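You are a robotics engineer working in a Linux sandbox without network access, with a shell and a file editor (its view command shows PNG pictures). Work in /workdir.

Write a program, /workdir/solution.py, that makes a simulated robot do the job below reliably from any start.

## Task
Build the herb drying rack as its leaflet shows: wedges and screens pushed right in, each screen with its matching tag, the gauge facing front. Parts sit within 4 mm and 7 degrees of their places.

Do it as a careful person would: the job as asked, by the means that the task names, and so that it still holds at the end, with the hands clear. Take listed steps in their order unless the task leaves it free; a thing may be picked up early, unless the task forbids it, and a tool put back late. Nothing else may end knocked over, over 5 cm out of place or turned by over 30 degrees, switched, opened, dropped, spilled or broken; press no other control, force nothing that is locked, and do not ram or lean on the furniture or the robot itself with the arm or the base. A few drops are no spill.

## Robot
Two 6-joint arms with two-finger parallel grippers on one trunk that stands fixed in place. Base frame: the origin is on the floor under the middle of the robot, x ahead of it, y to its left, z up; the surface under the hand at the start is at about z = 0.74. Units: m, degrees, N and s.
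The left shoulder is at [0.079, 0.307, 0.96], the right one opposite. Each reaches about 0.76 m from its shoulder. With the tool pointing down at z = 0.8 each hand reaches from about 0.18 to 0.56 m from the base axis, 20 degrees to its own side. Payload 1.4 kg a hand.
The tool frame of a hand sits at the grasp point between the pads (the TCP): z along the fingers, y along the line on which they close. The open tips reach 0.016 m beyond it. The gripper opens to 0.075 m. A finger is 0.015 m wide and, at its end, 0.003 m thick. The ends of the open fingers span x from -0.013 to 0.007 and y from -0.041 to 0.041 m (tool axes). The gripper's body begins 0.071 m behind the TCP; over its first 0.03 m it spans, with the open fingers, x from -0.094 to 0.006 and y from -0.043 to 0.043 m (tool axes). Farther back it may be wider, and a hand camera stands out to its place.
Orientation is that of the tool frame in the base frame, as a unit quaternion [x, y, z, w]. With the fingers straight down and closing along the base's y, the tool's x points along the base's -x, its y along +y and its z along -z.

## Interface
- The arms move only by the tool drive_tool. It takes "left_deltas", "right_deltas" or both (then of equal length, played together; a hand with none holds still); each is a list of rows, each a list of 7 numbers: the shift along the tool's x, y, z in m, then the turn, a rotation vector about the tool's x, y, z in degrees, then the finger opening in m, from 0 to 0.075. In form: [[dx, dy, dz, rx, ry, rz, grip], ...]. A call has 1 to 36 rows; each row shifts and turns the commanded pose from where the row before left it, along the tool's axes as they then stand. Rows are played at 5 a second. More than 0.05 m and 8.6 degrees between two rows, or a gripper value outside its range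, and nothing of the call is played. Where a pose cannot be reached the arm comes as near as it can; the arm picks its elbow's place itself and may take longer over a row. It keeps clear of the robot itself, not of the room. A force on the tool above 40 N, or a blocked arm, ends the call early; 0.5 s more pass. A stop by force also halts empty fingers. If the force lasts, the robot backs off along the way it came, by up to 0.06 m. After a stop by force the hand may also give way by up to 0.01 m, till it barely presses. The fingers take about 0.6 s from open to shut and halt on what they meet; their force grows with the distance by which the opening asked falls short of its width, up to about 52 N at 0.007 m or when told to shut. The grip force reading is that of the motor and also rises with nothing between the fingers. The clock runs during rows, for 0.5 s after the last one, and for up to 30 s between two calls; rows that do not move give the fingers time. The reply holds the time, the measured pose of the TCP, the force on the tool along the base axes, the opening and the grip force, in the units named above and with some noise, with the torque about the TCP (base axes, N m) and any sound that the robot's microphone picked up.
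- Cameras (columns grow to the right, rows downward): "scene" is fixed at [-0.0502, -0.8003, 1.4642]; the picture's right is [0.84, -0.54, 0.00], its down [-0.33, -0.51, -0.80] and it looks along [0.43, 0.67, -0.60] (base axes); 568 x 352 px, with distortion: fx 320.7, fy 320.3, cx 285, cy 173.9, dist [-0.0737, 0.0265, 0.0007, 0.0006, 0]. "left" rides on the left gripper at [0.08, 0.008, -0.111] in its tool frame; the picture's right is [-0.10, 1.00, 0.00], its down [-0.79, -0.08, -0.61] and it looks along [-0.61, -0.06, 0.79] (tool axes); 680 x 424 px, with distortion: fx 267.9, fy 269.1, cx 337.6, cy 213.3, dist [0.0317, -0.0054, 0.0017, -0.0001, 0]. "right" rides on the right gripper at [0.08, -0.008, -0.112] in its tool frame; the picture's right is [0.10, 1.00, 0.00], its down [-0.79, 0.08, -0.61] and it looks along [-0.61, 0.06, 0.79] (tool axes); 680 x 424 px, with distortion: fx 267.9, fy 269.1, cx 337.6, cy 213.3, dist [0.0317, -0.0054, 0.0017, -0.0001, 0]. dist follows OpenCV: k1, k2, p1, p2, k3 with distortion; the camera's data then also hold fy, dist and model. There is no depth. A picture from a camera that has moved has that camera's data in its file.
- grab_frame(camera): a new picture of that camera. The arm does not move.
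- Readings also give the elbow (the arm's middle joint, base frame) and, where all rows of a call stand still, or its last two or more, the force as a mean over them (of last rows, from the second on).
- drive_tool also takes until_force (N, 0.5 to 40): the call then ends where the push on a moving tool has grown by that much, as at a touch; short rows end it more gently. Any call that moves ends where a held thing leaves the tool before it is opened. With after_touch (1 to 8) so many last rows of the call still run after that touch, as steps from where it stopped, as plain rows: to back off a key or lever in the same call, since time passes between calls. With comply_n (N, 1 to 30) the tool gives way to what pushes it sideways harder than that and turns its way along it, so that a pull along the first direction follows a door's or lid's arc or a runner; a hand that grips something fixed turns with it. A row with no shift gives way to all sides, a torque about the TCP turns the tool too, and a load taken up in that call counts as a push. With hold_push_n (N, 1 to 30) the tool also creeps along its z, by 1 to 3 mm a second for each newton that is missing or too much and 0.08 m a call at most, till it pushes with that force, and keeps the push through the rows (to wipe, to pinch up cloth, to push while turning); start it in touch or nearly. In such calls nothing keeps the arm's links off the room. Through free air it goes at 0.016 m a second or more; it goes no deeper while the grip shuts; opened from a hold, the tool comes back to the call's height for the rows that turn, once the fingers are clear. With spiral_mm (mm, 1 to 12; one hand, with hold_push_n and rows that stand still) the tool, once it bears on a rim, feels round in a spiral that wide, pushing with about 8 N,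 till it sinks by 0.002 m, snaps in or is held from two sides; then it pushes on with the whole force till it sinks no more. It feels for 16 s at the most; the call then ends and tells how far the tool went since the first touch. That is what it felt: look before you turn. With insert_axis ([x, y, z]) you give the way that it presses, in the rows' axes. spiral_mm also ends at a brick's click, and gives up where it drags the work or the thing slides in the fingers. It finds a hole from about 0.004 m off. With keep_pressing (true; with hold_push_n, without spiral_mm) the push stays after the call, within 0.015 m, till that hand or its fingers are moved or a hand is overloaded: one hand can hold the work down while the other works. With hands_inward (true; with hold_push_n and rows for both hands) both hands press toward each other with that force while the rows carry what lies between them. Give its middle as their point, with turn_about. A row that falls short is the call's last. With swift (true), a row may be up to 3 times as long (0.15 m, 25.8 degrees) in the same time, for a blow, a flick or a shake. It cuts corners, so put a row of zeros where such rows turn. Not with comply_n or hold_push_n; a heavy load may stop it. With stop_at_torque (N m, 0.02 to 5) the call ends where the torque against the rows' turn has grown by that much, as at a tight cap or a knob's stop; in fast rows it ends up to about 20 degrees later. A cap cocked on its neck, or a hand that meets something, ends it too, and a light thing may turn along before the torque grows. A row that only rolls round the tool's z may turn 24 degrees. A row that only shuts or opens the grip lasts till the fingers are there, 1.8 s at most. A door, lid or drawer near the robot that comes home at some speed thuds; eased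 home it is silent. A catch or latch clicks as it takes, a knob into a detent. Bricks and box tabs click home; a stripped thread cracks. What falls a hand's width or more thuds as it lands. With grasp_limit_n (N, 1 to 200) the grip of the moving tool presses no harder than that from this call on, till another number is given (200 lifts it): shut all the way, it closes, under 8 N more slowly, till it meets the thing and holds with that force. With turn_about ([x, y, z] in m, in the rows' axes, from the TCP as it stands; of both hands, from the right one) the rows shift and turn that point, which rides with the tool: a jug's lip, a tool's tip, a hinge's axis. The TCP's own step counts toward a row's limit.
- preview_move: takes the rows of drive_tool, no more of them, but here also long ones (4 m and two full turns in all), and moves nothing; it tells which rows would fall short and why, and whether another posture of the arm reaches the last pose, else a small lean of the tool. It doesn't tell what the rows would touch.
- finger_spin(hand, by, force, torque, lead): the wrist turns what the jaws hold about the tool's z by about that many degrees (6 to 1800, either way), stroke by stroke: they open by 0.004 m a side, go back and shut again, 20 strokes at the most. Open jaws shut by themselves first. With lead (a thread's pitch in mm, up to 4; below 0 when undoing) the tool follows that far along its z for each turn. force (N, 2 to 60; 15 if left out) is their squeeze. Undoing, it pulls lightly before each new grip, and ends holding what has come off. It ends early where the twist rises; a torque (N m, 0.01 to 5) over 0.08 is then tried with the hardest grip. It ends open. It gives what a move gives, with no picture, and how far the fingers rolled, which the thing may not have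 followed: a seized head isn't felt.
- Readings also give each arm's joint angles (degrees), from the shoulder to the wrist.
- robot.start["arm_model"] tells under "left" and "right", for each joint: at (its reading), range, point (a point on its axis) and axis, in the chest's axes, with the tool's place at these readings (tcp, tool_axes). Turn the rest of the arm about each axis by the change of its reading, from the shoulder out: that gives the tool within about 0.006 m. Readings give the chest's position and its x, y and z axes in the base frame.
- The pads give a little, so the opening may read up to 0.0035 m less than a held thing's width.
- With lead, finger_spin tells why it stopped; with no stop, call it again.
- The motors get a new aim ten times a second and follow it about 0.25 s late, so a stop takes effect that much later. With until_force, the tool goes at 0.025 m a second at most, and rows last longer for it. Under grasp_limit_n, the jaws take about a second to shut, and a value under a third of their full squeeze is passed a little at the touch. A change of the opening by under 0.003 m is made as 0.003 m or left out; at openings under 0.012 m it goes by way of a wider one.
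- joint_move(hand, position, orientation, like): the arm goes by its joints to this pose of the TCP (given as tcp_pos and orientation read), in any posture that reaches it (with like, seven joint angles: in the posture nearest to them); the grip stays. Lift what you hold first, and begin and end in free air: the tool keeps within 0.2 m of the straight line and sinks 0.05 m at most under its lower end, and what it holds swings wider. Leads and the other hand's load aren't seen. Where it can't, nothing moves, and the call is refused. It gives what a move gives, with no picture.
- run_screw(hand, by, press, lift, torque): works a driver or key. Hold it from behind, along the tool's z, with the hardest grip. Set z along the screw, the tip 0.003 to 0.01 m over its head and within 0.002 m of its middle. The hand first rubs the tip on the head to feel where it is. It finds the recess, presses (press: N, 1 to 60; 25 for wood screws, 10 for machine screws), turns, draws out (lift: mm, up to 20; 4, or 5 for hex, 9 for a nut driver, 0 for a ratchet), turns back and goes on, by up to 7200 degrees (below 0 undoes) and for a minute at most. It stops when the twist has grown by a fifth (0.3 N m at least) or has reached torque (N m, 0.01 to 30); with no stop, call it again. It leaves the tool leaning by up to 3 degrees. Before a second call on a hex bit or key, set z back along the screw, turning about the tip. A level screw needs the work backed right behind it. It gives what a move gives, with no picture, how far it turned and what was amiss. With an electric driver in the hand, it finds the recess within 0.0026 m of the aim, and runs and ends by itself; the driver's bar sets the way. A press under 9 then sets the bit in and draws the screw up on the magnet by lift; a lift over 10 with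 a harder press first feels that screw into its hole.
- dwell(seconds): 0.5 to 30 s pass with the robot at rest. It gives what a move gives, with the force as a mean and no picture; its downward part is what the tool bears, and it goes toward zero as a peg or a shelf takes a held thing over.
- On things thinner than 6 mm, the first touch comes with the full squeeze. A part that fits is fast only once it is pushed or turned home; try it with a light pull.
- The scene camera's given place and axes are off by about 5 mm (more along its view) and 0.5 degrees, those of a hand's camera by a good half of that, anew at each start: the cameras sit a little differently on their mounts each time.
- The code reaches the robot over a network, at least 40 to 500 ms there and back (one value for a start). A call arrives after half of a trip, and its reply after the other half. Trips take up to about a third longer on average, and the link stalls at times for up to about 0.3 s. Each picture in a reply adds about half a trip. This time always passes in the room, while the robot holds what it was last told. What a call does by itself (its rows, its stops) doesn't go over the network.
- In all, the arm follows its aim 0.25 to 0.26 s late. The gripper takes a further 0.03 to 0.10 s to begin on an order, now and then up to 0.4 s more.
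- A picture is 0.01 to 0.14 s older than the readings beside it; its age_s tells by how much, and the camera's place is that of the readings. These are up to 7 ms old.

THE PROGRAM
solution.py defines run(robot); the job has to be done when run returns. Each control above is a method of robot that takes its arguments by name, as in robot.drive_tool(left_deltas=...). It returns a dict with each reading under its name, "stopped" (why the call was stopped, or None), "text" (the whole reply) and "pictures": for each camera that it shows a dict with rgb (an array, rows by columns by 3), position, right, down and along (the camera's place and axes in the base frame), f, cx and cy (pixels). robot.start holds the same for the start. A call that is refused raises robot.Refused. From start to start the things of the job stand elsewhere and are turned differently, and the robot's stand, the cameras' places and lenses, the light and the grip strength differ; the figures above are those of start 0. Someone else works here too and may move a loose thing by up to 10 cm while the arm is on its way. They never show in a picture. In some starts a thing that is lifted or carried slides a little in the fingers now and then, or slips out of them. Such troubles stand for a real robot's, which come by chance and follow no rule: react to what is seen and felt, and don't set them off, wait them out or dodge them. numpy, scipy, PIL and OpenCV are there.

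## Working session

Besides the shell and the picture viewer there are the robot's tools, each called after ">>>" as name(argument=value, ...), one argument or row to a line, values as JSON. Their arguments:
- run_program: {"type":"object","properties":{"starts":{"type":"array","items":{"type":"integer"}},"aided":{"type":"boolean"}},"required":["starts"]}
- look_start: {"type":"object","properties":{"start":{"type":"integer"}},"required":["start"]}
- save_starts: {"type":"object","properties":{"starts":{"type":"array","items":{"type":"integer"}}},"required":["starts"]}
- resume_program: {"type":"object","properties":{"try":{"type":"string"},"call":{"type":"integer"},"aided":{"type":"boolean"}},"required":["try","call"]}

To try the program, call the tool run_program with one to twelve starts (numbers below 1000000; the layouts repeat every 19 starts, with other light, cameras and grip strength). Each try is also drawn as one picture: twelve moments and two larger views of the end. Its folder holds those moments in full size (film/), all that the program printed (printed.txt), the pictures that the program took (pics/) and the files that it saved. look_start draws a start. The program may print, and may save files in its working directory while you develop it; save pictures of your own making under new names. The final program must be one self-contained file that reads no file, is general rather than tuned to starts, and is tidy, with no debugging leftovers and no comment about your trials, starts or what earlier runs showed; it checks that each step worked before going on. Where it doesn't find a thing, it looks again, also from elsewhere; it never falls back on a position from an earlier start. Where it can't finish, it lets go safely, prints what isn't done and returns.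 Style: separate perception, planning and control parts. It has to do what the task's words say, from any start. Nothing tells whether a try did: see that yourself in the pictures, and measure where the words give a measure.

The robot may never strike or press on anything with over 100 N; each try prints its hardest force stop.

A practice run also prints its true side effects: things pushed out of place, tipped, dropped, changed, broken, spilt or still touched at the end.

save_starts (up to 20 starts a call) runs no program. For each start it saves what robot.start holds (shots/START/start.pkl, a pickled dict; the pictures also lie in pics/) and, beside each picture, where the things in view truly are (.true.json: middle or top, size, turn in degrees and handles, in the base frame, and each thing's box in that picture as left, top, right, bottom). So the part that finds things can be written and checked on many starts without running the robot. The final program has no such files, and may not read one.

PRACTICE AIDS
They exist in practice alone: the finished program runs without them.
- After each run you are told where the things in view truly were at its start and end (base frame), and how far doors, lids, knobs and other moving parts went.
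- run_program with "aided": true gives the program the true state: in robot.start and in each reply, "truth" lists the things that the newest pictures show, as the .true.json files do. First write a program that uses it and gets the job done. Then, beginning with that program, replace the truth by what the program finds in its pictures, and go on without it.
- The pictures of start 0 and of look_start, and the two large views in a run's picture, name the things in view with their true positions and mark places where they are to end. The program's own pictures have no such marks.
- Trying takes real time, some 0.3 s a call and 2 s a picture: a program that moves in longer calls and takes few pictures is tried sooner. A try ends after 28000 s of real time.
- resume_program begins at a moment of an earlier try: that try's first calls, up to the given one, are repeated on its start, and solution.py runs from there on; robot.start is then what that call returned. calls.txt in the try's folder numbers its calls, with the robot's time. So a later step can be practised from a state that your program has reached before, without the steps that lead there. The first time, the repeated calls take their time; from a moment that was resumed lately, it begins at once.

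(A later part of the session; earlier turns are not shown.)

```bash
cd /workdir && cat src/44_world.py
```

```text
# ==================================================================================================
# Perception: fitting the estimate to pictures
# ==================================================================================================

USUAL_BOARD = shift_mm(445, -40, 752)
BOARD_SPREAD = spread((60, 90, 1), (0.02, 0.02, 5))
SEARCH_ABOVE = 2.5          # pixels of doubt from which edges are no longer matched without a search
EDGE_SIGMAS = (2.5, 2, 1.6, 1.3, 1, 1, 0.8, 0.8)
SURELY_THERE, LIKELY_THERE, HARDLY_THERE = 0.85, 0.6, 0.3
GOOD_FIT = 0.35
GOOD_PICTURE = 0.5
TELLING_EXTENT = 120        # pixels of edges, fewer of which can't tell one pose from another
FRESH_GRIP = spread((1.5, 0.5, 1.5), (0.5, 2.5, 0.5))
LIGHT_GRIP = spread((1.2, 0.5, 1.2), (0.5, 0.7, 0.5))
RACK_SHIFT = spread((8, 8, 0), (0, 0, 4))
SLIDE = spread((7, 0.2, 7), (0.2, 12, 0.2))


def read_tool(reply, side):
    return make_pose(reply[side + "_tcp_pos"], Rotation.from_quat(reply[side + "_orientation"]).as_matrix())


def read_joints(reply, side):
    return solve_joints(invert(ARM_ROOTS[side]) @ read_tool(reply, side))


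def hand_hulls(opening):
    """The faces of convex solids that cover a hand's fingers and body."""
    fingers = [(hull + opening / 2 * Y) * (1, side, 1) for hull in FINGER_HULLS for side in (1, -1)]
    return [np.unique(ConvexHull(points).equations.round(6), axis=0) - (0, 0, 0, 0.7 * MM)
            for points in [box_corners(HAND_BODY), *fingers]]


@dataclass
class Fit:
    """How a body's expected look agrees with a picture; extent is its visible edges in pixels."""
    edges: float
    colour: float
    extent: float

    @property
    def score(self):
        return min(self.edges + max(0.4 * self.colour, 0.25 * self.colour), 2 * self.edges)

    @staticmethod
    def joined(fits):
        extent = sum(fit.extent for fit in fits)
        edges, colour = sum(np.array([fit.edges, fit.colour]) * fit.extent for fit in fits) / max(extent, 1)
        return Fit(edges, colour, extent)


class Sight:
    """Everything that can hide something from an arm's camera, as it stands at one moment."""

    def __init__(self, world, arm):
        self.lens, self.mount = world.lenses[arm], arm.camera.value
        self.bodies = [(body.shape, invert(body.pose)) for body in world.bodies if body.known]
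        other = world.other_arm(arm)
        self.own_hulls, self.other_hulls = hand_hulls(arm.opening), hand_hulls(other.opening)
        self.other_tool = other.pose
        behind_hand = (SPHERE_LINKS != 6) | (SPHERE_RADII != HAND_BODY_SPHERE)
        self.spheres = sphere_centres(other.links_at(other.joints))[behind_hand], SPHERE_RADII[behind_hand]

    def behind_arms(self, camera, points):
        hidden = spheres_hide(camera[:3, 3], points, *self.spheres)
        for tool, hulls in ((camera @ invert(self.mount), self.own_hulls), (self.other_tool, self.other_hulls)):
            eye, local = place_of(invert(tool), camera[:3, 3]), transform(invert(tool), points)
            for planes in hulls:
                hidden |= hull_hides(eye, local, planes)
        return hidden

    def behind_bodies(self, camera, points):
        points, hidden = points + 1.5 * MM * unit(camera[:3, 3] - points), np.zeros(len(points), bool)
        for shape, back in self.bodies:
            eye, local = place_of(back, camera[:3, 3]), transform(back, points)
            near = boxes_hide(eye, local, shape.bounds) & ~hidden
            hidden[near] = boxes_hide(eye, local[near], shape.boxes)
        return hidden

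    def sees(self, camera, points, free=None):
        """Which points are in view; a picture's free pixels may stand in for the arms."""
        local = transform(invert(camera), points)
        seen = self.lens.shows(local)
        if seen.any():
            seen[seen] = ~self.behind_arms(camera, points[seen]) if free is None else free.take(self.lens.cells(local[seen]))
            seen[seen] = ~self.behind_bodies(camera, points[seen])
        return seen

    def visible(self, camera, body, samples, free=None):
        return samples[self.sees(camera, transform(body.pose, samples.lifted()), free)]

    def hidden_sketch(self, camera, body):
        return [self.behind_bodies(camera, transform(body.pose, samples.lifted())) for samples, _ in body.shape.sketch]

    def free_pixels(self, camera):
        lens = self.lens
        grid = np.stack(np.meshgrid(np.arange(1.5, lens.width, 4), np.arange(1.5, lens.height, 4)), -1)
        hidden = self.behind_arms(camera, transform(camera, lens.rays(grid).reshape(-1, 3))).reshape(grid.shape[:2])
        hidden = cv2.resize(hidden.astype(np.uint8), (lens.width, lens.height), interpolation=cv2.INTER_NEAREST)
        return lens.usable & (hidden == 0)


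class World:
    """What is believed about the robot and the things, and how pictures improve that."""

    def __init__(self, start):
        self.estimate = Estimate()
        self.rng = np.random.default_rng(0)
        self.robot = self.estimate.add(Frame(None, invert(USUAL_BOARD)), np.zeros(6))
        self.estimate.loosen(self.robot, BOARD_SPREAD, np.eye(4))
        self.arms, self.lenses = [Arm(side, self.robot) for side in SIDES], {}
        for arm in self.arms:
            data = start["pictures"][arm.side]
            axes = Rotation.from_matrix(np.column_stack([data["right"], data["down"], data["along"]])).as_matrix()
            arm.camera.value = invert(read_tool(start, arm.side)) @ make_pose(data["position"], axes)
            arm.joints = read_joints(start, arm.side)
            self.estimate.add(arm.parent, ROOT_ERROR_SPREAD)
            self.estimate.add(arm, JOINT_ERROR_SPREAD)
            self.estimate.add(arm.camera, CAMERA_ERROR_SPREAD)
            self.lenses[arm] = Lens(data)
        self.board = Body("work board", board_shape())
        self.bodies = [self.board]
        self.base = self.add(Body("rack base", base_shape(), None, BASE_PLACE), spread((0.7, 0.7, 0.1), (0, 0, 0.2)))
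        self.searching = True           # whether there may be parts in places that aren't known
        self.disturbed = False          # whether the rack has been touched
        self.seats = leaflet_seats()
        self.parts = [self.add(Part(seat.kind), np.zeros(6)) for seat in self.seats]

    def add(self, body, spreads):
        self.bodies.append(body)
        return self.estimate.add(body, spreads)

    def lose(self, part):
        """Takes a part to be no longer where it was."""
        if part.seat is not None:
            part.seat.part, part.seat.done = None, False
        part.value, part.lost_at = part.pose, part.centre
        part.parent, part.seat, part.known = None, None, False

    def holders_of(self, seat):
        return [holder.part for holder in seat.holders] or [self.base]

    def other_arm(self, arm):
        return next(other for other in self.arms if other is not arm)

    def load_of(self, arm):
        return next((body for body in self.bodies if body.parent is arm), None)

    @property
    def rack(self):
        return [self.base, *(part for part in self.parts if part.seat and not part.held)]

    def sway_modes(self):
        """The groups of seated parts that lean together, each with the change of all unknowns for a radian."""
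        seated = self.rack[1:]
        frames = [part for part in seated if not part.seat.holders]
        for group in [seated] if len(seated) > len(frames) else [[frame] for frame in frames]:
            mode = np.zeros(self.estimate.size)
            for part in (part for part in group if len(part.seat.holders) != 1):
                _, y, z = part.pose[:3, 3]
                twist = (0, SWAY_PIVOT, -y, 1, 0, 0) if part in frames else (0, SWAY_PIVOT - z, 0, 0, 0, 0)
                mode[part.slot] = adjoint(invert(part.pose)) @ (twist - part.jacobian(len(mode)) @ mode)
            yield group, mode

    def touch_rack(self):
        """Allows for the rack having been moved a little."""
        self.disturbed = True
        self.estimate.loosen(self.base, 0.05 * RACK_SHIFT, self.base.pose)
        for _, mode in self.sway_modes():
            self.estimate.covariance += (0.2 * DEG) ** 2 * np.outer(mode, mode)

    def picture(self, arm, rgb):
        return Picture(rgb, self.lenses[arm], arm, Sight(self, arm).free_pixels(arm.camera.pose))

    def fit_of(self, picture, body, sight=None):
        sight, camera = sight or Sight(self, picture.arm), picture.pose
        edges, faces = (sight.visible(camera, body, samples, picture.free).moved(body.pose)
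                        for samples in (body.shape.edges, body.shape.sketch[1][0]))
        if len(edges) < 8:
            return Fit(0.0, 0.0, 0.0)
        _, normals, _, _, along = edge_geometry(picture.lens, camera, edges)
        bins = direction_bins(normals[:, 0], normals[:, 1])
        evidence = picture.edge_evidence(bins, transform(invert(camera), edges.points), 1)
        colour = sum(picture.paint_evidence(paint, transform(invert(camera), faces.points[faces.labels == paint]), 1).sum()
                     for paint in np.unique(faces.labels))
        return Fit(evidence @ along / along.sum(), colour / max(len(faces), 5), along.sum() * body.shape.spacing)

    def _doubt(self, arm, edges, covariance):
        """By how many pixels edges may lie from where they are expected, at one standard deviation."""
        rows = edge_geometry(self.lenses[arm], arm.camera.pose, edges)[2]
        return float(np.sqrt(np.percentile(((rows @ covariance) * rows).sum(1), 80)))

    def _search(self, picture, sight, bodies, covariance, doubt):
        """The move, in the board's frame, that best lays a rigid group of bodies on a picture."""
        picture.pose, axes = picture.arm.camera.pose, make_pose(bodies[0].centre)
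        mapping = adjoint(invert(axes))
        root = np.linalg.cholesky(mapping @ covariance @ mapping.T + 1e-12 * np.eye(6))
        placed = [(body.shape, invert(axes) @ body.pose, sight.hidden_sketch(picture.pose, body)) for body in bodies]
        gain = 400 if bodies[0] is self.board else 50 / bodies[0].shape.radius

        def score(rows, sigma):
            changes = axes @ twist_pose(rows @ root.T)
            fit = sum(match_scores(shape, changes @ pose, picture, sigma, hidden) * shape.radius for shape, pose, hidden in placed)
            return gain * fit - 0.5 * (rows ** 2).sum(1)

        coarsest = max(doubt, 5) if bodies[0] is self.board else 5
        sigmas = [sigma for sigma in (16, 8, 4, 2) if sigma < coarsest for _ in range(4)]
        samples = self.rng.normal(size=(int(np.clip(500 * doubt, 2000, 8000)), 6))
        best = climb_peaks(score, samples, np.full(6, 0.8), sigmas + [2, 2], self.rng, 2 * len(sigmas) - 4)[0][0]
        return axes @ twist_pose(root @ best) @ invert(axes)

    def _rough_fit(self, picture, sight, bodies, values, correction, forced):
        """Searches for a group of bodies, led by the first, if its place in the picture is in doubt;
        returns the new correction."""
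        arm, estimate, frame = picture.arm, self.estimate, bodies[0]
        edges = [sight.visible(arm.camera.pose, body, body.shape.sketch[0][0]).moved(body.pose) for body in bodies]
        bodies, edges = [b for b, e in zip(bodies, edges) if len(e) > 15 or b is self.board], Samples.joined(edges)
        if not bodies or len(edges) < 15:
            return correction
        unknowns = slice(0, estimate.size) if frame is self.board else frame.slot
        prior = estimate.covariance[unknowns, unknowns]
        jacobian = estimate.relative_jacobian(frame, arm.camera)[:, unknowns]
        covariance = jacobian @ prior @ jacobian.T
        doubt = self._doubt(arm, edges, covariance)
        if doubt < SEARCH_ABOVE and not forced:
            return correction
        change = self._search(picture, sight, bodies, covariance * (4 if forced else 1), doubt)
        wanted, correction = invert(arm.camera.pose) @ change @ frame.pose, correction.copy()
        for _ in range(4):
            jacobian = estimate.relative_jacobian(frame, arm.camera, frame.pose)[:, unknowns]
            missing = pose_twist(invert(frame.pose) @ arm.camera.pose @ wanted) + jacobian @ correction[unknowns]
            correction[unknowns] = prior @ jacobian.T @ np.linalg.solve(jacobian @ prior @ jacobian.T + 1e-10 * np.eye(6), missing)
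            estimate.apply(values, correction)
        return correction

    def _fit_edges(self, picture, bodies, forced):
        """Moves all unknowns to where the bodies' edges lie on the picture's; returns their covariance."""
        arm, estimate = picture.arm, self.estimate
        values, correction, sight = estimate.values(), np.zeros(estimate.size), Sight(self, arm)
        for body in bodies:
            group = [b for b in bodies if not b.held] if body is self.board else [body]
            correction = self._rough_fit(picture, sight, group, values, correction, forced and body is self.board)
        for step, sigma in enumerate(EDGE_SIGMAS):
            if step % 4 == 0:
                sight = Sight(self, arm)
                seen = [(body, sight.visible(arm.camera.pose, body, body.shape.edges)) for body in bodies]
            information, pull = np.zeros((estimate.size, estimate.size)), np.zeros(estimate.size)
            for body, edges in seen:
                if len(edges) >= 8:
                    matrix, vector = edge_equations(picture, arm.camera.pose, body, edges, sigma)
                    jacobian = estimate.relative_jacobian(body, arm.camera)
                    information += jacobian.T @ matrix @ jacobian
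                    pull += jacobian.T @ vector
            covariance = estimate.narrowed(information)
            correction = covariance @ (pull + information @ correction)
            estimate.apply(values, correction)
        picture.pose = arm.camera.pose
        return covariance

    def _match(self, picture):
        """Fits the estimate to a picture.  Bodies that aren't where they were thought to be are left
        out.  Sets picture.fits, and returns whether the picture could be matched at all."""
        values, bodies = self.estimate.values(), [body for body in self.bodies if body.known]
        forced = False
        for _ in range(4):
            covariance = self._fit_edges(picture, bodies, forced)
            sight = Sight(self, picture.arm)
            fits = {body: self.fit_of(picture, body, sight) for body in bodies}
            picture.fits.update(fits)
            matched = Fit.joined(fits.values()).edges > GOOD_PICTURE
            astray = [body for body in bodies[1:] if fits[body].extent and fits[body].score < GOOD_FIT]
            if matched and not astray:
                self.estimate.covariance = covariance
                return True
            self.estimate.apply(values, np.zeros(self.estimate.size))
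            if forced and not matched and not astray:
                break
            if matched or forced:
                bodies = [body for body in bodies if body not in astray]
            forced = not matched
        picture.pose = picture.arm.camera.pose
        return False

    def _mode_scores(self, picture, group, modes):
        """Rates rows of amounts of some changes of the unknowns by how well a group of bodies then fits a picture."""
        sight = Sight(self, picture.arm)
        placed = [(body.shape, body.pose, modes @ body.jacobian(self.estimate.size).T, sight.hidden_sketch(picture.pose, body))
                  for body in group]
        return lambda rows, sigma: sum(shape.radius * match_scores(shape, twist_pose(rows @ twists) @ pose, picture, sigma, hidden)
                                       for shape, pose, twists, hidden in placed)

    def _follow_sway(self, picture):
        """Leans the seated parts to where a picture shows them."""
        angles = np.linspace(-5, 5, 81) * DEG
        for group, mode in self.sway_modes():
            angle = angles[np.argmax(self._mode_scores(picture, group, mode[None])(angles[:, None], 2) - 0.1 * np.abs(angles))]
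            self.estimate.apply(self.estimate.values(), angle * mode)
            self.estimate.covariance += (0.1 * DEG + min(abs(angle), 0.3 * DEG)) ** 2 * np.outer(mode, mode)

    def _follow_rack(self, picture):
        """Slides the base over the board to where a picture shows the rack."""
        modes = np.vstack([(np.eye(self.estimate.size)[self.base.slot] * RACK_SHIFT[:, None])[RACK_SHIFT > 0],
                           *(2 * DEG * mode for _, mode in self.sway_modes())])
        fit = self._mode_scores(picture, [body for body in self.rack if not body.shape.small], modes)
        samples = self.rng.normal(size=(6000, len(modes))) * self.rng.choice([0.3, 1], (6000, len(modes)))
        rows, _ = climb_peaks(lambda rows, sigma: fit(rows, sigma) - 0.002 * length(rows), samples, np.full(len(modes), 0.4),
                              [8, 4, 4, 4, 2, 2, 2, 2], self.rng, 8)
        self.estimate.apply(self.estimate.values(), rows[0] @ modes)
        self.estimate.covariance += 0.1 ** 2 * modes.T @ modes

    def _slid_value(self, picture, part):
        """A pose between the fingers that looks unlike a held part's own and explains a picture clearly better, or None."""
        def values(rows):
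            return PAD @ twist_pose(rows * SLIDE) @ invert(PAD) @ part.value

        def score(rows, sigma):
            oddness = 0.01 * length(rows) + 0.01 * np.abs((rows * SLIDE)[:, :3] @ sight) / MM
            return match_scores(part.shape, part.parent.pose @ values(rows), picture, sigma) - oddness

        def pixels(value):
            return picture.lens.pixels(transform(invert(picture.arm.camera.value) @ value, part.shape.probes))

        sight = unit((PAD - picture.arm.camera.value)[:3, 3])
        samples = self.rng.normal(size=(30000, 6)) * self.rng.choice([0.3, 1], (30000, 6))
        rows, scores = climb_peaks(score, samples, np.array([0.3, 2, 0.3, 2, 0.2, 2]), [4, 2, 2, 2, 2, 2, 2], self.rng, 16)
        unlike = np.percentile(length(pixels(values(rows[0])) - pixels(part.value)), 70) > SEARCH_ABOVE
        return values(rows[0]) if unlike and scores[0] > score(np.zeros((1, 6)), 2)[0] + 0.06 else None

    def doubt_depth(self, part):
        """Allows for a held part having slid toward its own hand's camera or away from it, which that can't see."""
        sight = make_pose(part.centre, aligning(Z, unit(part.centre - part.parent.camera.pose[:3, 3])))
        self.estimate.loosen(part, spread((0, 0, 4 if part.shape.small else 1), 0), sight)

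    def _reconsider(self, picture, belief, change, bodies, least):
        """Matches a picture anew after a change to the belief before it, and keeps that if some bodies fit clearly better."""
        former = self.estimate.belief(), picture.matched, dict(picture.fits)
        self.estimate.restore(belief)
        picture.pose = picture.arm.camera.pose
        change()
        changed = self.estimate.belief()
        picture.matched = self._match(picture)
        before, after = (Fit.joined([fits[body] for body in bodies]).score for fits in (former[2], picture.fits))
        if after > max(before + 0.05, least):
            return changed
        self.estimate.restore(former[0])
        picture.pose, picture.matched, picture.fits = picture.arm.camera.pose, *former[1:]
        return belief

    def fuse(self, picture):
        """Improves the estimate with a new picture, which may show that the rack has moved or that a held part has slid."""
        self._follow_sway(picture)
        belief, held = self.estimate.belief(), self.load_of(picture.arm)
        picture.matched = self._match(picture)
        rack = [picture.fits[body] for body in self.rack if picture.fits[body].extent > 300]
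        if self.disturbed and rack and (not picture.matched or min(fit.score for fit in rack) < LIKELY_THERE):
            belief = self._reconsider(picture, belief, lambda: self._follow_rack(picture), list(picture.fits), 0.0)
        value = None if held is None or 0 < picture.fits[held].extent < TELLING_EXTENT else self._slid_value(picture, held)
        if value is not None:
            self._reconsider(picture, belief, lambda: self.estimate.reset(held, held.parent, value, FRESH_GRIP, held.parent.pose @ PAD),
                             [held], LIKELY_THERE)

    def lay_on(self, pictures, part, pose, spreads):
        """Takes a part to lie near a pose, fits it to earlier pictures, and returns how well they show it."""
        axes, row, information = make_pose(place_of(pose, part.shape.centre)), np.zeros(6), np.eye(6)
        root = adjoint(axes) * spreads
        part.parent, part.value, part.known = None, pose, True
        sight = Sight(self, self.arms[0])
        seen = [(picture, sight.visible(picture.pose, part, part.shape.edges, picture.free)) for picture in pictures]
        for sigma in EDGE_SIGMAS:
            information, pull = np.eye(6), -row
            for picture, edges in seen:
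                if len(edges) >= 8:
                    matrix, vector = edge_equations(picture, picture.pose, part, edges, sigma)
                    information, pull = information + root.T @ matrix @ root, pull + root.T @ vector
            row = row + np.linalg.solve(information, pull)
            part.value = axes @ twist_pose(spreads * row) @ invert(axes) @ pose
        self.estimate.reset(part, None, part.value, spreads * np.minimum(0.3 + 2 * np.sqrt(np.diag(np.linalg.inv(information))), 1), axes)
        sight = Sight(self, self.arms[0])
        return Fit.joined([self.fit_of(picture, part, sight) for picture in pictures])
```

```bash
cd /workdir && cat src/25_parts.py src/60_control.py
```

```text
@dataclass
class Pinch:
    """A pair of faces to hold: their normal and distance, spots between them, as x, y, z and cost,
    and whether the very tips of the fingers will do."""
    normal: np.ndarray
    width: float
    spots: list
    by_tips: bool = False


@dataclass(eq=False)
class Kind:
    """What is common to parts of one sort."""
    name: str
    shape: Shape
    pinches: list
    weight: float = 0.0                 # newtons
    way: np.ndarray = None              # in which it goes in, in its own axes
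    depth: float = 0.0                  # from the mouth of its seat to the end
    tips: list = None                   # its points that have to find the way in
    rises: tuple = ((0, 0),)            # millimetres from the end, and by how many it is carried above its way there
    shortfalls: tuple = (0.0,)          # how far from the end it may be let go, to be pushed home later
    leans: tuple = (0.0,)               # angles about y at which it may be put in, to right itself
    symmetries: tuple = (np.eye(4),)
    level: bool = False                 # whether it has to stay the right way up
    clamp: object = None                # what the fingers close on to squeeze it home

    def offset(self, distance):
        """Where it is, in its seat's axes, on the way in at a distance from the end."""
        return np.interp(distance, *np.transpose(self.rises) * MM) * Z - distance * self.way


def frame_kind():
    spots = [(side * x, 0, z, cost) for side in (1, -1)
             for x, z, cost in ((42, 168, 0.1), (25, 171, 0.05), (42, 152, 0.1), (42, 114, 0.1))]
    pinches = [Pinch(Y, 8, spots + [(0, 0, 171, 0), (0, 0, 186, 0.1)]), Pinch(X, 30, [(0, 0, 196, 0.5)])]
    pinches += [Pinch(X, 16, [(side * 42, 0, z, 0.4) for side in (1, -1) for z in (80, 118)])]
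    return Kind("side frame", frame_shape(), pinches, 0.8, -Z, 18 * MM, [(-35, 0, -18), (35, 0, -18)])


def bar_kind():
    pinches = [Pinch(X, 48, [(0, y, z, abs(y) / 300) for y in range(-84, 85, 28) for z in (4, 8, 12)]),
               Pinch(Z, 16, [(x, y, 8, 0.2 + abs(y) / 300) for x in (-15, 15) for y in (-40, 0, 40)])]
    return Kind("top bar", bar_shape(), pinches, 0.8, -Z, 35 * MM, [(0, -FRAME_OFFSET, 0), (0, FRAME_OFFSET, 0)],
                symmetries=(np.eye(4), turn(Z, np.pi)), level=True)


def wedge_kind():
    pinches = [Pinch(X, 13, [(-12, y, z, 0) for y in (-4, 0, 4) for z in (15, 18, 20)]),
               Pinch(Y, 14, [(x, 0, z, 0) for x in (-12, -15) for z in (6, 12, 18)]),
               Pinch(Z, 24, [(-12, y, 12, 0.1) for y in (-4, 0, 4)])]
    head_and_tenon = Shape([block((-32, 16), 14, (9, 19)), block((-32, 32), 8, (0, 8.5))])
    clamp = Kind("wedge and tenon", head_and_tenon, [Pinch(X, 48, [(-8, y, z, 0) for y in (-3, 0, 3) for z in (12, 14, 16)])])
    return Kind("wedge", wedge_shape(), pinches, 0.05, X, 24 * MM, [(17, 0, 4), (-5, 0, 4)],
                ((19, 0), (26, 0.8), (31, 5)), (19 * MM,), clamp=clamp)


def screen_kind(herb):
    pinches = [Pinch(Y, 14.6, [(x, 0, z, cost) for x, cost in ((-51, 0), (-56, 0.03), (-61, 0.12)) for z in (8, 10, 12)]),
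               Pinch(Y, 26, [(-50, 44, 10, 0.5)]), Pinch(X, 6, [(-37, side * 73, 10, 0.7) for side in (1, -1)])]
    return Kind(herb + " screen", screen_shape(herb), pinches, 0.6, X, 101 * MM, [(67, -66, 0), (67, 66, 0)],
                ((25, 0), (60, 4)), (0.0, 25 * MM), level=True)


def tag_kind(herb):
    pinches = [Pinch(Y, 36, [(0, 0, 20, 0), (0, 0, 23, 0.05)]),
               Pinch(X, 4, [(0, y, 21, abs(y) / 200) for y in (-11, 0, 11)]),
               Pinch(Y, 36, [(side * x, 0, z, 0) for side in (1, -1) for x in (4.5, 5.5, 6.5, 7.5) for z in (19, 23)], True)]
    return Kind(herb + " tag", tag_shape(herb), pinches, 0.03, -Z, 12 * MM, [(0, -6, 0), (0, 6, 0)], leans=(0.0, -5 * DEG, 5 * DEG))


def gauge_kind():
    pinches = [Pinch(Y, 44, [(0, 0, 40, 0)]), Pinch(X, 14, [(0, 0, 40, 0), (0, 0, 52, 0.05), (0, 12, 44, 0.1), (0, -12, 44, 0.1)])]
    return Kind("gauge", gauge_shape(), pinches, 0.4, -Z, 13 * MM, [(0, -5, 0), (0, 5, 0)])


@dataclass(eq=False)
class Seat:
    """A part's place in the rack: its pose on the base, the seats of the parts that hold it, the part
    once it is there, whether that was seen to be right, and the grips that came to nothing."""
    name: str
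    kind: Kind
    nominal: np.ndarray
    holders: tuple = ()
    part: object = None
    done: bool = False
    failed_grips: tuple = ()


def leaflet_seats():
    """The seats in the order of the leaflet's steps."""
    frame, wedge = frame_kind(), wedge_kind()
    frames = (Seat("right frame", frame, shift_mm(0, -FRAME_OFFSET, BASE_TOP)),
              Seat("left frame", frame, shift_mm(0, FRAME_OFFSET, BASE_TOP) @ turn(Z, np.pi)))
    bar = Seat("top bar", bar_kind(), shift_mm(z=BAR_UNDERSIDE), frames)
    seats = [*frames, bar]
    for side, seat in zip(("right", "left"), frames):
        pinned = seat.nominal @ shift_mm(0, -1.5, BAR_TOP - BASE_TOP) @ turn(Z, -np.pi / 2)
        seats.append(Seat(side + " wedge", wedge, pinned, (seat,)))
    for level, herb in enumerate(HERBS):
        screen = Seat(herb + " screen", screen_kind(herb), shift_mm(-16, 0, FIRST_RUNNER + level * RUNNER_PITCH), frames)
        seats += [screen, Seat(herb + " tag", tag_kind(herb), screen.nominal @ shift_mm(-48.7, 44, 4), (screen,))]
    return [*seats, Seat("gauge", gauge_kind(), shift_mm(z=BAR_TOP - 13), (bar,))]


# Where the board's own holders keep parts, as far as they do.
HOLDER_POSES = {
    "side frame": [shift_mm(90, 337, 22), shift_mm(90, 393, 22) @ turn(Z, np.pi)],
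    "nettle tag": [shift_mm(-115, 334, 5)], "calendula tag": [shift_mm(-115, 396, 5)],
    "lavender tag": [shift_mm(-45, 334, 5)], "chamomile tag": [shift_mm(-45, 396, 5)],
    "gauge": [shift_mm(80, -395, 5) @ turn(Z, quarter * np.pi / 2) for quarter in range(4)],
}


# ==================================================================================================
# Control.  The joints act like springs between their commands and their angles, so a load is carried
# and a push is made by commanding the joints ahead of where they are meant to be.
# ==================================================================================================

JOINT_STIFFNESS = np.array([80, 80, 80, 10, 10, 10])        # newton metres for each radian
LARGEST_TRIM = np.array([0.8, 0.8, 0.8, 2, 2, 2]) * DEG
TRIM_GAINS = (0.8, 0.55, 0.45, 0.4, 0.4, 0.4, 0.4, 0.4)
ROWS_PER_CALL = 36
FASTEST_ROW = 35 * MM
FASTEST_LOADED_ROW = 20 * MM
LARGEST_ROW_TURN = 7 * DEG


class Setback(Exception):
    """A step did not go as planned; it may be tried again."""


def commanded_pose(arm, joints):
    """The pose, in the robot's frame, that is read at these joint angles."""
    return ARM_ROOTS[arm.side] @ tool_pose(joints)


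def pushing_lead(arm, joints, point, force):
    """How far commands must be ahead for a point in the tool's axes to push with a force in the board's."""
    links, force = link_poses(joints), force @ arm.parent.pose[:3, :3]
    moment = np.cross(place_of(links[..., 6, :, :], point), force)
    twists = joint_twists(links)
    return (twists[..., :3] @ force + (twists[..., 3:] @ moment[..., None])[..., 0]) / JOINT_STIFFNESS


def paced(poses, gaps, fastest):
    """The indices that thin closely spaced poses to rows, which are the shorter the less clearance there is."""
    shifts, angles = gap_between(poses[:-1], poses[1:])
    travelled = np.cumsum(shifts + 0.1 * angles)
    near = np.array([gaps[max(0, i - 8):i + 10].min() for i in range(len(shifts))])
    steps = np.clip(np.minimum(0.8 * near, 6 * MM + 0.6 * np.minimum(travelled, travelled[-1] - travelled)), 4 * MM, fastest)
    indices, filled = [], 0.0
    for index, share in enumerate(np.maximum((shifts + 0.1 * angles) / steps, angles / LARGEST_ROW_TURN)):
        if filled + share > 1 and filled > 0:
            indices.append(index)
            filled = 0.0
        filled += share
    return [*indices, len(poses) - 1]


class Orders:
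    """What an arm was last told: the joint angles that it is meant to have, by how much its commands
    are ahead of them, the share of that which makes up for friction, and the opening.  After a stop
    the commanded pose is in doubt till it has been set anew."""

    def __init__(self, joints):
        self.opening, self.in_doubt = FULL_OPENING, False
        self.restart(joints)

    def restart(self, joints):
        self.aim, self.lead, self.trim = joints, np.zeros(6), np.zeros(6)


class Rig:
    """The robot's controls, kept in step with the estimate."""

    def __init__(self, robot, world):
        self.robot, self.world = robot, world
        self.orders = {arm: Orders(arm.joints) for arm in world.arms}

    def _take(self, reply):
        for arm in self.world.arms:
            if arm.side + "_tcp_pos" in reply:
                self.world.estimate.arm_moved(arm, read_joints(reply, arm.side))
                arm.opening = max(reply[arm.side + "_grip_width"], 0.0)

    def drive(self, arm, aims, leads, still=0, **options):
        """Plays rows of joint angles and leads, followed by some rows that stand still."""
        orders = self.orders[arm]
        poses = [commanded_pose(arm, orders.aim + orders.lead)]
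        for pose in commanded_pose(arm, aims + leads):
            shift, angle = gap_between(poses[-1], pose)
            count = 1 + int(max(shift / FASTEST_ROW, angle / LARGEST_ROW_TURN) / 1.15)
            poses.extend(blend(poses[-1], pose, np.arange(1, count + 1) / count))
        poses = np.array(poses + poses[-1:] * still)
        twists = pose_twist(invert(poses[:-1]) @ poses[1:]) / (1, 1, 1, DEG, DEG, DEG)
        rows = [[*twist, orders.opening] for twist in twists.round(6).tolist()]
        for first in range(0, len(rows), ROWS_PER_CALL):
            reply = self.robot.drive_tool(**{arm.side + "_deltas": rows[first:first + ROWS_PER_CALL]}, **options)
            self._take(reply)
            if reply["stopped"]:
                for each in self.world.arms:
                    self.orders[each].restart(each.joints)
                    self.orders[each].in_doubt = True
                raise Setback(f"the {arm.side} arm was stopped: {reply['stopped']}")
        orders.aim, orders.lead = aims[-1], leads[-1]

    def renew_command(self, arm):
        orders = self.orders[arm]
        pose, orders.in_doubt = commanded_pose(arm, orders.aim + orders.lead), False
        with suppress(self.robot.Refused):
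            self._take(self.robot.joint_move(hand=arm.side, position=pose[:3, 3].tolist(),
                                             orientation=Rotation.from_matrix(pose[:3, :3]).as_quat().tolist()))

    def pause(self):
        self._take(self.robot.dwell(seconds=1.0))

    def set_fingers(self, arm, opening, **options):
        orders, opening = self.orders[arm], float(np.clip(opening, 0, FULL_OPENING))
        if abs(opening - orders.opening) > 0.5 * MM:
            orders.opening = opening
            self.drive(arm, orders.aim[None], orders.lead[None], 2, **options)

    def carrying_lead(self, arm, joints):
        part = self.world.load_of(arm)
        if part is None:
            return np.zeros_like(joints)
        return pushing_lead(arm, joints, place_of(part.value, part.shape.mass_centre), part.kind.weight * Z)

    def follow(self, arm, tools, push=None, still=0):
        """Takes the tool through true poses, one for each row.  A push, given as a point in the tool's
        axes and a force, builds up on the way."""
        orders, aims = self.orders[arm], arm.joints_for(tools)
        if joint_room(aims).min() < min(joint_room(orders.aim), 0) - 2 * DEG:
            raise Setback(f"the {arm.side} arm can't reach that far")
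        lead = orders.trim + self.carrying_lead(arm, aims[-1]) + (pushing_lead(arm, aims[-1], *push) if push else 0)
        self.drive(arm, aims, np.linspace(orders.lead, lead, len(aims) + 1)[1:], still)

    def glide(self, arm, tool, push=None, step=4 * MM, rows=1, still=0):
        """Moves the tool straight to a true pose, in at least some number of rows."""
        start = arm.links_at(self.orders[arm].aim)[6]
        shift, angle = gap_between(start, tool)
        count = max(rows, 1 + int(max(shift / step, angle / (LARGEST_ROW_TURN / 2))))
        self.follow(arm, blend(start, tool, np.arange(1, count + 1) / count), push, still)

    def settle(self, arm, tool, points, tolerance, free_way=0 * Z):
        """Goes to a pose, and trims the commands till points that ride with the tool are near their
        places.  Along a free way they need be only a third as near."""
        orders = self.orders[arm]
        self.glide(arm, tool)
        for gain in TRIM_GAINS:
            errors = transform(arm.pose, points) - transform(tool, points)
            if length(errors - 2 / 3 * np.outer(errors @ free_way, free_way)).max() < tolerance:
                return
            orders.trim = np.clip(orders.trim + gain * (orders.aim - arm.joints), -LARGEST_TRIM, LARGEST_TRIM)
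            self.glide(arm, tool)
        if length(transform(arm.pose, points) - transform(tool, points)).max() > tolerance + 5 * MM:
            raise Setback(f"the {arm.side} hand doesn't get to its place")

    def stir(self, arm, tool, push, radius):
        """Keeps up a push while the tool circles across it, ever wider and then back to the middle."""
        radii = radius * np.interp(np.arange(36), (0, 29, 35), (0.2, 1, 0))
        angles = np.arange(36) * 40 * DEG + self.world.rng.uniform(0, 2 * np.pi)
        offsets = np.column_stack([np.cos(angles), np.sin(angles), 0 * angles]) @ aligning(Z, unit(push[1])).T
        self.follow(arm, shifted(tool, radii[:, None] * offsets), push)

    def relax(self, arm):
        """Takes the commands back to where the joints are, so that the hand stays put when it lets go."""
        orders = self.orders[arm]
        orders.trim = np.zeros(6)
        self.drive(arm, np.linspace(orders.aim, arm.joints, 4)[1:], np.linspace(orders.lead, orders.trim, 4)[1:])

    def try_travel(self, arm, goal):
        """Goes to a posture if there is a free way to it as things stand."""
        path = plan_path(self.world, arm, goal, arm.opening)
        if path is not None:
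            if self.orders[arm].in_doubt:
                self.renew_command(arm)
            fastest = FASTEST_LOADED_ROW if self.world.load_of(arm) else FASTEST_ROW
            aims = path[0][paced(tool_pose(path[0]), path[1], fastest)]
            self.orders[arm].trim = np.zeros(6)
            self.drive(arm, aims, self.carrying_lead(arm, aims), 1)
        return path is not None

    def park(self, arm, postures):
        """Takes an arm out of the way of some postures of the other one."""
        postures = np.vstack([postures, self.world.other_arm(arm).joints])
        if not any(self.try_travel(arm, goal) for goal in parking_postures(self.world, arm, postures)[:4]):
            raise Setback(f"the {arm.side} arm can't make way")

    def rise(self, arm):
        if arm.pose[2, 3] < 100 * MM:
            self.park(arm, NO_POSTURES)

    def travel(self, arm, goal, later=()):
        """Goes to a posture.  The other arm, if it holds nothing, makes way for it and for postures to
        be taken later."""
        postures, other = np.vstack([goal, *later]), self.world.other_arm(arm)
        idle = self.world.load_of(other) is None
        if (idle and Space(self.world, arm).apart(postures) < TRAVEL_CLEARANCE) or not self.try_travel(arm, goal):
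            if idle:
                self.park(other, postures)
            if not self.try_travel(arm, goal):
                raise Setback(f"there is no free way for the {arm.side} arm")

    def picture(self, arm):
        return self.world.picture(arm, self.robot.grab_frame(camera=arm.side)["pictures"][arm.side]["rgb"])
```

```bash
cd /workdir && cat src/40_estimate.py; cat dev/hooks.py dev/traces.py dev/run_steps.py; cat lb; cat build.py
```

```text
# ==================================================================================================
# Perception: the estimate of where everything is
# ==================================================================================================

def spread(shift, angle):
    """Standard deviations of a twist, from millimetres and degrees: one number or three of each."""
    return np.concatenate([np.broadcast_to(shift, 3) * MM, np.broadcast_to(angle, 3) * DEG])


class Frame:
    """A pose that is estimated relative to a parent frame, or to the board if it has none."""
    slot = slice(0, 0)

    def __init__(self, parent, value):
        self.parent, self.value = parent, value

    @property
    def local(self):
        return self.value

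    @property
    def pose(self):
        return self.local if self.parent is None else self.parent.pose @ self.local

    def stepped(self, value, step):
        return value @ twist_pose(step)

    def own_jacobian(self):
        return adjoint(self.pose)

    def jacobian(self, size):
        """The twist of this frame about the board's origin for a change in each unknown."""
        matrix = np.zeros((6, size)) if self.parent is None else self.parent.jacobian(size)
        if self.slot.stop:
            matrix[:, self.slot] = self.own_jacobian()
        return matrix


class Body(Frame):
    """A frame with a shape.  It takes part in seeing and planning only while it is known."""

    def __init__(self, name, shape, parent=None, value=np.eye(4), known=True):
        super().__init__(parent, value)
        self.name, self.shape, self.known = name, shape, known

    @property
    def centre(self):
        return place_of(self.pose, self.shape.centre)

    @property
    def held(self):
        return isinstance(self.parent, Arm)


class Part(Body):
    """A loose part of the kit.  grip is how it was last taken, seat its place in the rack once it is
    there, and lost_at where it was last if it has gone missing."""

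    def __init__(self, kind):
        super().__init__(kind.name, kind.shape, known=False)
        self.kind, self.grip, self.seat, self.lost_at = kind, None, None, None


class Arm(Frame):
    """An arm.  As a frame it is the true pose of the tool, and its value is the joints' errors."""

    def __init__(self, side, robot_frame):
        super().__init__(Frame(robot_frame, ARM_ROOTS[side] @ ROOT_ERROR_USUAL), JOINT_ERROR_USUAL)
        self.side = side
        self.camera = Frame(self, np.eye(4))
        self.joints = np.zeros(6)
        self.heading_drift = 0.0
        self.opening = FULL_OPENING

    def errors(self, joints):
        return (joint_error_factors(joints, self.heading_drift) * self.value.reshape(4, 6)).sum(-2)

    @property
    def true_joints(self):
        return self.joints + self.errors(self.joints)

    @property
    def local(self):
        return tool_pose(self.true_joints)

    def stepped(self, value, step):
        return value + step

    def own_jacobian(self):
        twists = joint_twists(link_poses(self.true_joints)).T
        factors = joint_error_factors(self.joints, self.heading_drift)
        return adjoint(self.parent.pose) @ np.tile(twists, 4) * factors.ravel()

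    def links_at(self, joints):
        """The links' true poses when the joints read these angles."""
        return self.parent.pose @ link_poses(joints + self.errors(joints))

    def joints_for(self, tool):
        """The joint readings at which the tool truly has a pose."""
        true = solve_joints(invert(self.parent.pose) @ tool)
        return true - self.errors(true - self.errors(true))


class Estimate:
    """The frames and the joint covariance of their errors: an iterated Kalman filter."""

    def __init__(self):
        self.frames, self.covariance = [], np.zeros((0, 0))

    @property
    def size(self):
        return len(self.covariance)

    def add(self, frame, spreads):
        frame.slot = slice(self.size, self.size + len(spreads))
        self.covariance = np.pad(self.covariance, (0, len(spreads)))
        self.covariance[frame.slot, frame.slot] = np.diag(spreads ** 2)
        self.frames.append(frame)
        return frame

    def loosen(self, frame, spreads, axes):
        """Adds uncertainty to a frame, with spreads given in the axes of some pose."""
        mapping = adjoint(invert(frame.pose) @ axes) * spreads
        self.covariance[frame.slot, frame.slot] += mapping @ mapping.T

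    def reset(self, frame, parent, value, spreads, axes=None):
        """Gives a frame a new parent and pose, unrelated to its old one."""
        frame.parent, frame.value = parent, value
        self.covariance[frame.slot] = self.covariance[:, frame.slot] = 0
        self.loosen(frame, spreads, frame.pose if axes is None else axes)

    def arm_moved(self, arm, joints):
        """Takes new joint readings; the posture-bound part of the arm's error fades with the move."""
        change = joints - arm.joints
        kept = np.exp(-length(change) / (25 * DEG))
        fading = slice(arm.slot.stop - 6, arm.slot.stop)
        self.covariance[fading] *= kept
        self.covariance[:, fading] *= kept
        self.covariance[fading, fading] += np.diag((1 - kept ** 2) * JOINT_ERROR_SPREAD[-6:] ** 2)
        arm.value = arm.value * np.repeat([1, 1, 1, kept], 6)
        arm.heading_drift = float(np.clip(arm.heading_drift + change[0] / (0.15 * DEG), -1, 1))
        arm.joints = joints

    def relative_jacobian(self, frame, other, axes=np.eye(4)):
        return adjoint(invert(axes)) @ (frame.jacobian(self.size) - other.jacobian(self.size))

    def relative_covariance(self, frame, other, axes):
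        jacobian = self.relative_jacobian(frame, other, axes)
        return jacobian @ self.covariance @ jacobian.T

    def values(self):
        return [frame.value for frame in self.frames]

    def belief(self):
        return self.values(), self.covariance.copy()

    def restore(self, belief):
        self.apply(belief[0], np.zeros(self.size))
        self.covariance = belief[1].copy()

    def apply(self, values, correction):
        for frame, value in zip(self.frames, values):
            frame.value = frame.stepped(value, correction[frame.slot])

    def narrowed(self, information):
        """The covariance after measurements with this information matrix."""
        result = np.linalg.solve(np.eye(self.size) + self.covariance @ information, self.covariance)
        return (result + result.T) / 2


# ---- dev hooks ----
import time as _time, pickle as _pickle, os as _os, sys as _sys, traceback as _tb, functools as _ft
np.set_printoptions(precision=1,suppress=True,linewidth=220)
class _D: depth=0; n=0; calls=0; t0=_time.process_time(); truth={}; robot=None; world=None; prof={}; save=True; raw=[]; out=_sys.stdout
def _log(*a): print('%5.0f c%-4d'%(_time.process_time()-_D.t0,_D.calls)+' '*_D.depth,*a,flush=True,file=_D.out)
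def _short(v):
    if isinstance(v,Body): return v.name
    if isinstance(v,Arm): return v.side
    if isinstance(v,Seat): return '['+v.name+']'
    if isinstance(v,np.ndarray) and v.shape==(4,4): return _ps(v)
    if isinstance(v,(bool,np.bool_,str,type(None),int)): return str(v)
    if isinstance(v,float): return '%.4f'%v
    return '.'
def _ps(T):
    e=Rotation.from_matrix(T[:3,:3]).as_euler('ZYX',degrees=True); return '(%.1f %.1f %.1f|%.1f %.1f %.1f)'%(*(T[:3,3]/MM),*e)
def _trace(owner,*names,quiet=False):
    for name in names:
        f=getattr(owner,name) if owner else globals()[name]
        def g(*a,_f=f,_n=name,**k):
            if not quiet: _log(_n,' '.join(s for s in map(_short,[*a,*k.values()]) if s!='.')); _D.depth+=1
            t=_time.process_time()
            for x in a:
                if isinstance(x,Part): _D.part=x
            try:
                r=_f(*a,**k)
                if not quiet and _short(r) not in('.','None'): _log('->',_short(r))
                return r
            except Setback as e:
                if not getattr(e,'told',0): _log('!! Setback',e); e.told=1
                raise
            finally:
                if not quiet: _D.depth-=1
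                p=_D.prof.setdefault(_n,[0,0]); p[0]+=1; p[1]+=_time.process_time()-t
        setattr(owner,name,g) if owner else globals().__setitem__(name,g)
def _overlay(world,pic,name,sc=1.5):
    im=(255*np.clip(pic.light,0,1)**(0.75/2.2)).astype(np.uint8)[:,:,::-1]
    im=cv2.resize(im,None,fx=sc,fy=sc,interpolation=cv2.INTER_CUBIC); sight=Sight(world,pic.arm)
    for b in world.bodies:
        if b.known:
            e=sight.visible(pic.pose,b,b.shape.edges); uv=pic.lens.pixels(transform(invert(pic.pose)@b.pose,e.points))
            f=pic.fits.get(b); col=(255,255,0) if f is None or f.score>=GOOD_FIT else (0,0,255)
            for p in (uv+.5)*sc-.5: cv2.circle(im,(int(round(p[0]*8)),int(round(p[1]*8))),5,col,-1,cv2.LINE_AA,3)
    im=np.ascontiguousarray(im[::-1,::-1]); cv2.putText(im,name,(5,18),0,0.6,(0,255,255),2); cv2.imwrite('o_'+name+'.jpg',im,[1,88])
_fuse=World.fuse
def _fuse2(self,pic,bodies=None):
    before=_snapshot(_D.rig) if _D.save and hasattr(_D,'rig') else None
    hv={b:b.value for b in self.bodies if isinstance(b.parent,Arm)}; _fuse(self,pic); r=pic.matched; _D.n+=1
    if before and (KEEP_ALL or not r or any(isinstance(b.parent,Arm) and b.parent is pic.arm and f.edges<0.5 for b,f in pic.fits.items())):
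        before.update(rgb=_D.reply['pictures'][pic.arm.side]['rgb'],side=pic.arm.side,start=None); _pickle.dump(before,open('bad_%03d.pkl'%_D.n,'wb'))
    _log('pic',_D.n,pic.arm.side,'OK' if r else 'UNMATCHED','%.2f'%Fit.joined(pic.fits.values()).edges,' '.join('%s %.2f/%.1f/%d'%(b.name[:3]+b.name.split()[-1][0],f.edges,f.colour,f.extent) for b,f in pic.fits.items() if f.extent>(0 if b.held or b is getattr(_D,'part',None) else 100 if f.score<GOOD_FIT else 9999)))
    if self.parts[2].seat and abs(self.parts[2].pose[1,3]-getattr(_D,'lean',0))>1*MM: _D.lean=self.parts[2].pose[1,3]; _log('    LEAN %.1f'%(_D.lean/MM))
    for b,v in hv.items():
        d=pose_twist(invert(PAD)@b.value@invert(v)@PAD)/(MM,MM,MM,DEG,DEG,DEG)
        if np.abs(d).max()>1: _log('    in hand moved',d)
    if _D.save: _overlay(self,pic,'%03d'%_D.n); _errs(self)
    return r
World.fuse=_fuse2
_TN={'wedge':'wedge key','gauge':'humidity gauge'}
def _errs(w):
    ts=[t for t in getattr(_D,'reply',{}).get('truth') or [] if isinstance(t,dict)]
    for t in ts:
        if t['name']=='rack base': _D.base=np.array(t['centre'])
    p=getattr(_D,'part',None); out=[]
    if p is None or not hasattr(_D,'base'): return
    c=getattr(_D,'course',None)
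    for b in [p]+([h for h in c.holders if h is not w.base] if c and c.part is p else []):
        cand=[(w.robot.pose[:3,:3]@(t['centre']-_D.base)+w.base.centre,t) for t in ts if t['name']==_TN.get(b.name,b.name)]
        if cand and b.known:
            q,t=min(cand,key=lambda c:length(c[0]-b.centre))
            if length(q-b.centre)>3*MM or b.held and abs(t['tilt']-np.arccos(min(abs(b.pose[2,2]),1))/DEG)>2.5: out.append('%s %s tilt %.0f/%d'%(b.name[:5],(b.centre-q)/MM,np.arccos(min(abs(b.pose[2,2]),1))/DEG,t['tilt']))
    if out: _log('    ERR',*out)
class _Robot:
    def __init__(s,r): s.r=r; s.start=r.start; s.Refused=r.Refused
    def __getattr__(s,n):
        def f(**k):
            rep=getattr(s.r,n)(**k); _D.calls+=1
            for t in rep.get('truth') or []:
                if isinstance(t,dict): _D.truth.setdefault((t['name'],_D.calls),[]).append(t)
            _D.reply=rep
            if rep.get('stopped'): _log('STOPPED',rep['stopped'])
            for l in rep['text'].split('\n') if n=='drive_tool' else ():
                if not l.startswith(('left','right','chest','time','truth','stopped')): _log('TEXT',l[:200])
            return rep
        return f
def _report(world):
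    R=invert(world.robot.pose); _log('board',_ps(R))
    for b in world.bodies[1:]:
        c=max([k[1] for k in _D.truth if k[0].split()[-1]==b.name.split()[-1] and k[0].split()[0] in b.name+' humidity' or k[0]=='wedge key'==b.name+' key'],default=None)
        ts=[t for k,v in _D.truth.items() if k[1]==c and (k[0]==b.name or b.name in k[0]) for t in v]
        p=place_of(R,b.centre); t=min(ts,key=lambda t:length(p-t['centre'])) if ts else None
        _log('  %-17s'%b.name,b.known,_ps(b.pose),'' if t is None else 'truth c%d d=%s yaw %.0f (est %.0f) tilt %s'%(c,(p-t['centre'])/MM,t['yaw'],Rotation.from_matrix((R@b.pose)[:3,:3]).as_euler('ZYX',degrees=True)[0]-90,t['tilt']))
def _profile(): _log({k:(v[0],round(v[1])) for k,v in _D.prof.items()})
def _snapshot(rig):
    w=rig.world; e=w.estimate
    return dict(values=e.values(),cov=e.covariance.copy(),calls=_D.calls,n=_D.n,parents=[e.frames.index(f.parent) if f.parent in e.frames else None for f in e.frames],
      known=[b.known for b in w.bodies],seats=[None if p.seat is None else w.seats.index(p.seat) for p in w.parts],
      arms=[(a.joints,a.heading_drift,a.opening,vars(rig.orders[a]),None) for a in w.arms],goal=getattr(_D,'goal',None),start=_D.start,grips=[None if p.grip is None else vars(p.grip) for p in w.parts])
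def _checkpoint(rig,name): _pickle.dump(_snapshot(rig),open('ck_%s_c%d.pkl'%(name.replace(' ','_'),_D.calls),'wb'))
def _restore(path,robot=None):
    d=_pickle.load(open(path,'rb')); _D.ck=d
    if d['start'] is None:
        import glob; d['start']=_pickle.load(open(_os.path.dirname(path)+'/start.pkl','rb'))
    _D.start=d['start']; w=World(d['start']); e=w.estimate
    for f,v,p in zip(e.frames,d['values'],d['parents']): f.value=v; f.parent=None if p is None else e.frames[p]
    w.searching=False; w.disturbed=True; e.covariance=d["cov"]; _D.calls=d['calls']; _D.n=d['n']
    for b,k in zip(w.bodies,d['known']): b.known=k
    for p,s in zip(w.parts,d['seats']):
        if s is not None: p.seat=w.seats[s]; w.seats[s].part=p; w.seats[s].done=True
    for p in w.parts:
        if p.name=='top bar' and p.pose[2,2]<0: p.value=p.value@shift_mm(z=8)@turn(X,np.pi)@shift_mm(z=-8)
    class R: start=d['start']
    rig=Rig(R,w); rig.robot=robot
    for a,(j,h,o,c,g) in zip(w.arms,d['arms']):
        a.joints,a.heading_drift,a.opening=j,h,o
        if g is None: vars(rig.orders[a]).update(c)
        else: rig.orders[a].restart(solve_joints(invert(ARM_ROOTS[a.side])@c)); rig.orders[a].opening=g
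    for p,g in zip(w.parts,d.get('grips',[])): p.grip=g and Grips(**g)
    return rig
def _begin(robot):
    _D.start={k:v for k,v in robot.start.items() if k!='truth'}; _D.t0=_time.process_time(); _D.out=open('log.txt','w'); return _Robot(robot)
def _keep_start(): _pickle.dump(_D.start,open('start.pkl','wb'))
KEEP_ALL=False
_trace(Scout,'find_board','scan','examine','find')
_trace(Rig,'park')
_trace(None,'lying_places','ranked_views','plan_path',quiet=True); _trace(World,'fuse','picture',quiet=True)
_trace(Handler,'take','observe','insert','hand_over','set_down','push_home','squeeze_home','seek','advance','back_out')
_trace(Scout,'search'); _trace(Builder,'recover','locate','sits_right'); _trace(Builder,'next_move','choose',quiet=True)
def _ts(t): return None if t is None else '%s%d c%.2f %s > %s short %d'%(t.arm.side[0],t.grip.width/MM,t.cost,_ps(t.source.pose@t.grip.tool@turn(Y,np.pi)),_ps(t.target.pose@t.grip.tool@turn(Y,np.pi)),t.target.short/MM)
def _after(owner,name,note):
    f=getattr(owner,name) if owner else globals()[name]
    def g(*a,**k):
        r=f(*a,**k); note(r,*a,**k); return r
    setattr(owner,name,g) if owner else globals().__setitem__(name,g)
_after(None,'plan_transfer',lambda t,w,p,*a:_log('plan',p.name,_ts(t)))
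_after(None,'plan_push',lambda t,w,p,*a:_log('plan push',p.name,_ts(t)))
_after(Rig,'set_fingers',lambda r,s,arm,o,**k:o==0 and _log('  width %.1f force %.0f'%(arm.opening/MM,_D.reply[arm.side+'_finger_force'])))
_D.course=None
_after(Course,'__init__',lambda r,c,*a:setattr(_D,'course',c))
def _state(what):
    def f(r,rig,arm,*a,**k):
        c=_D.course; o=rig.orders[arm]; e=(tool_pose(arm.joints)-tool_pose(o.aim))[:3,3]/MM
        s='' if c is None or c.part.parent is not arm else 'rem %.1f/%.0f side %s'%(c.remaining()/MM,c.mouth/MM,(transform(c.part.pose,c.tips)-transform(c.pose(c.remaining()),c.tips)).ravel()/MM)
        if s or what=='settle' or rig.world.load_of(arm): _log(' ',what,'err',e,'trim',o.trim/DEG,'f',_D.reply[arm.side+'_force'],s)
    return f
_after(Rig,'stir',_state('stir')); _after(Rig,'relax',_state('relax')); _after(Rig,'try_travel',_state('travel'))
_settle=Rig.settle; _D.settling=False
def _settle2(*a,**k):
    _D.settling=True
    try: _settle(*a,**k)
    finally: _D.settling=False
    _state('settle')(None,*a)
Rig.settle=_settle2
_after(Rig,'glide',lambda r,*a,**k:_D.settling or _state('glide')(r,*a))
_after(Builder,'sits_right',lambda r,b,p:_log('SEATED',p.seat.name,'off',_ps(invert(home_pose(b.world,p))@p.pose),'nominal',_ps(invert(b.world.base.pose@p.seat.nominal)@p.pose)))
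_pp=plan_path
def plan_path(w,arm,goal,opening,*a):
    t=_time.process_time(); r=_pp(w,arm,goal,opening,*a); t=_time.process_time()-t
    if t>3 or r is None: _D.goal=(arm.side,goal); _log('path',arm.side,'%.0fs'%t,'NONE' if r is None else 'ok'); _checkpoint(_D.rig,'path%d'%_time.process_time())
    return r
_after(Rig,'__init__',lambda r,s,*a:setattr(_D,'rig',s))
def run(robot):
    robot=_begin(robot)
    if CK: rig=_restore(CK,robot); world=rig.world
    else: world=World(robot.start); rig=Rig(robot,world)
    _keep_start(); b=Builder(rig)
    try:
        if not CK: b.scout.survey(); _checkpoint(rig,'survey'); _report(world)
        for seat in [s for s in world.seats if not s.done][:STEPS]:
            _log('==== STEP',seat.name)
            if not b.persist(lambda: b.next_move(seat), lambda: seat.done): print('GAVE UP',seat.name); break
            _checkpoint(rig,seat.name)
    except Exception: _log(_tb.format_exc()[-1500:]); print("CRASH")
    _report(world); _profile()
#!/bin/bash
# brief log: lb RUN [width]
d=$(ls -d /workdir/runs/$1* | head -1); grep -a "==== \|plan \|!!\|SEATED\|ERR\|UNMATCHED\|STOPPED\|TEXT\|Trace\|Error\|path \|search\|stir" $d/log.txt | cut -c7-${2:-150} | sed 's/trim \[[^]]*\] //; s/  */ /g'
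"""python3 build.py [dev files...] : concatenates src (and dev add-ons) into solution.py"""
import sys,glob
def build(extra=(),out='/workdir/solution.py'):
    s=''.join(open(f).read() for f in sorted(glob.glob('/workdir/src/*.py'))).rstrip()+'\n'
    for f in extra: s+='\n\n'+(open(f).read() if f.endswith('.py') else f+'\n')
    open(out,'w').write(s)
if __name__=='__main__':
    build(sys.argv[1:]); build((),'/workdir/dev/sol.py')
```

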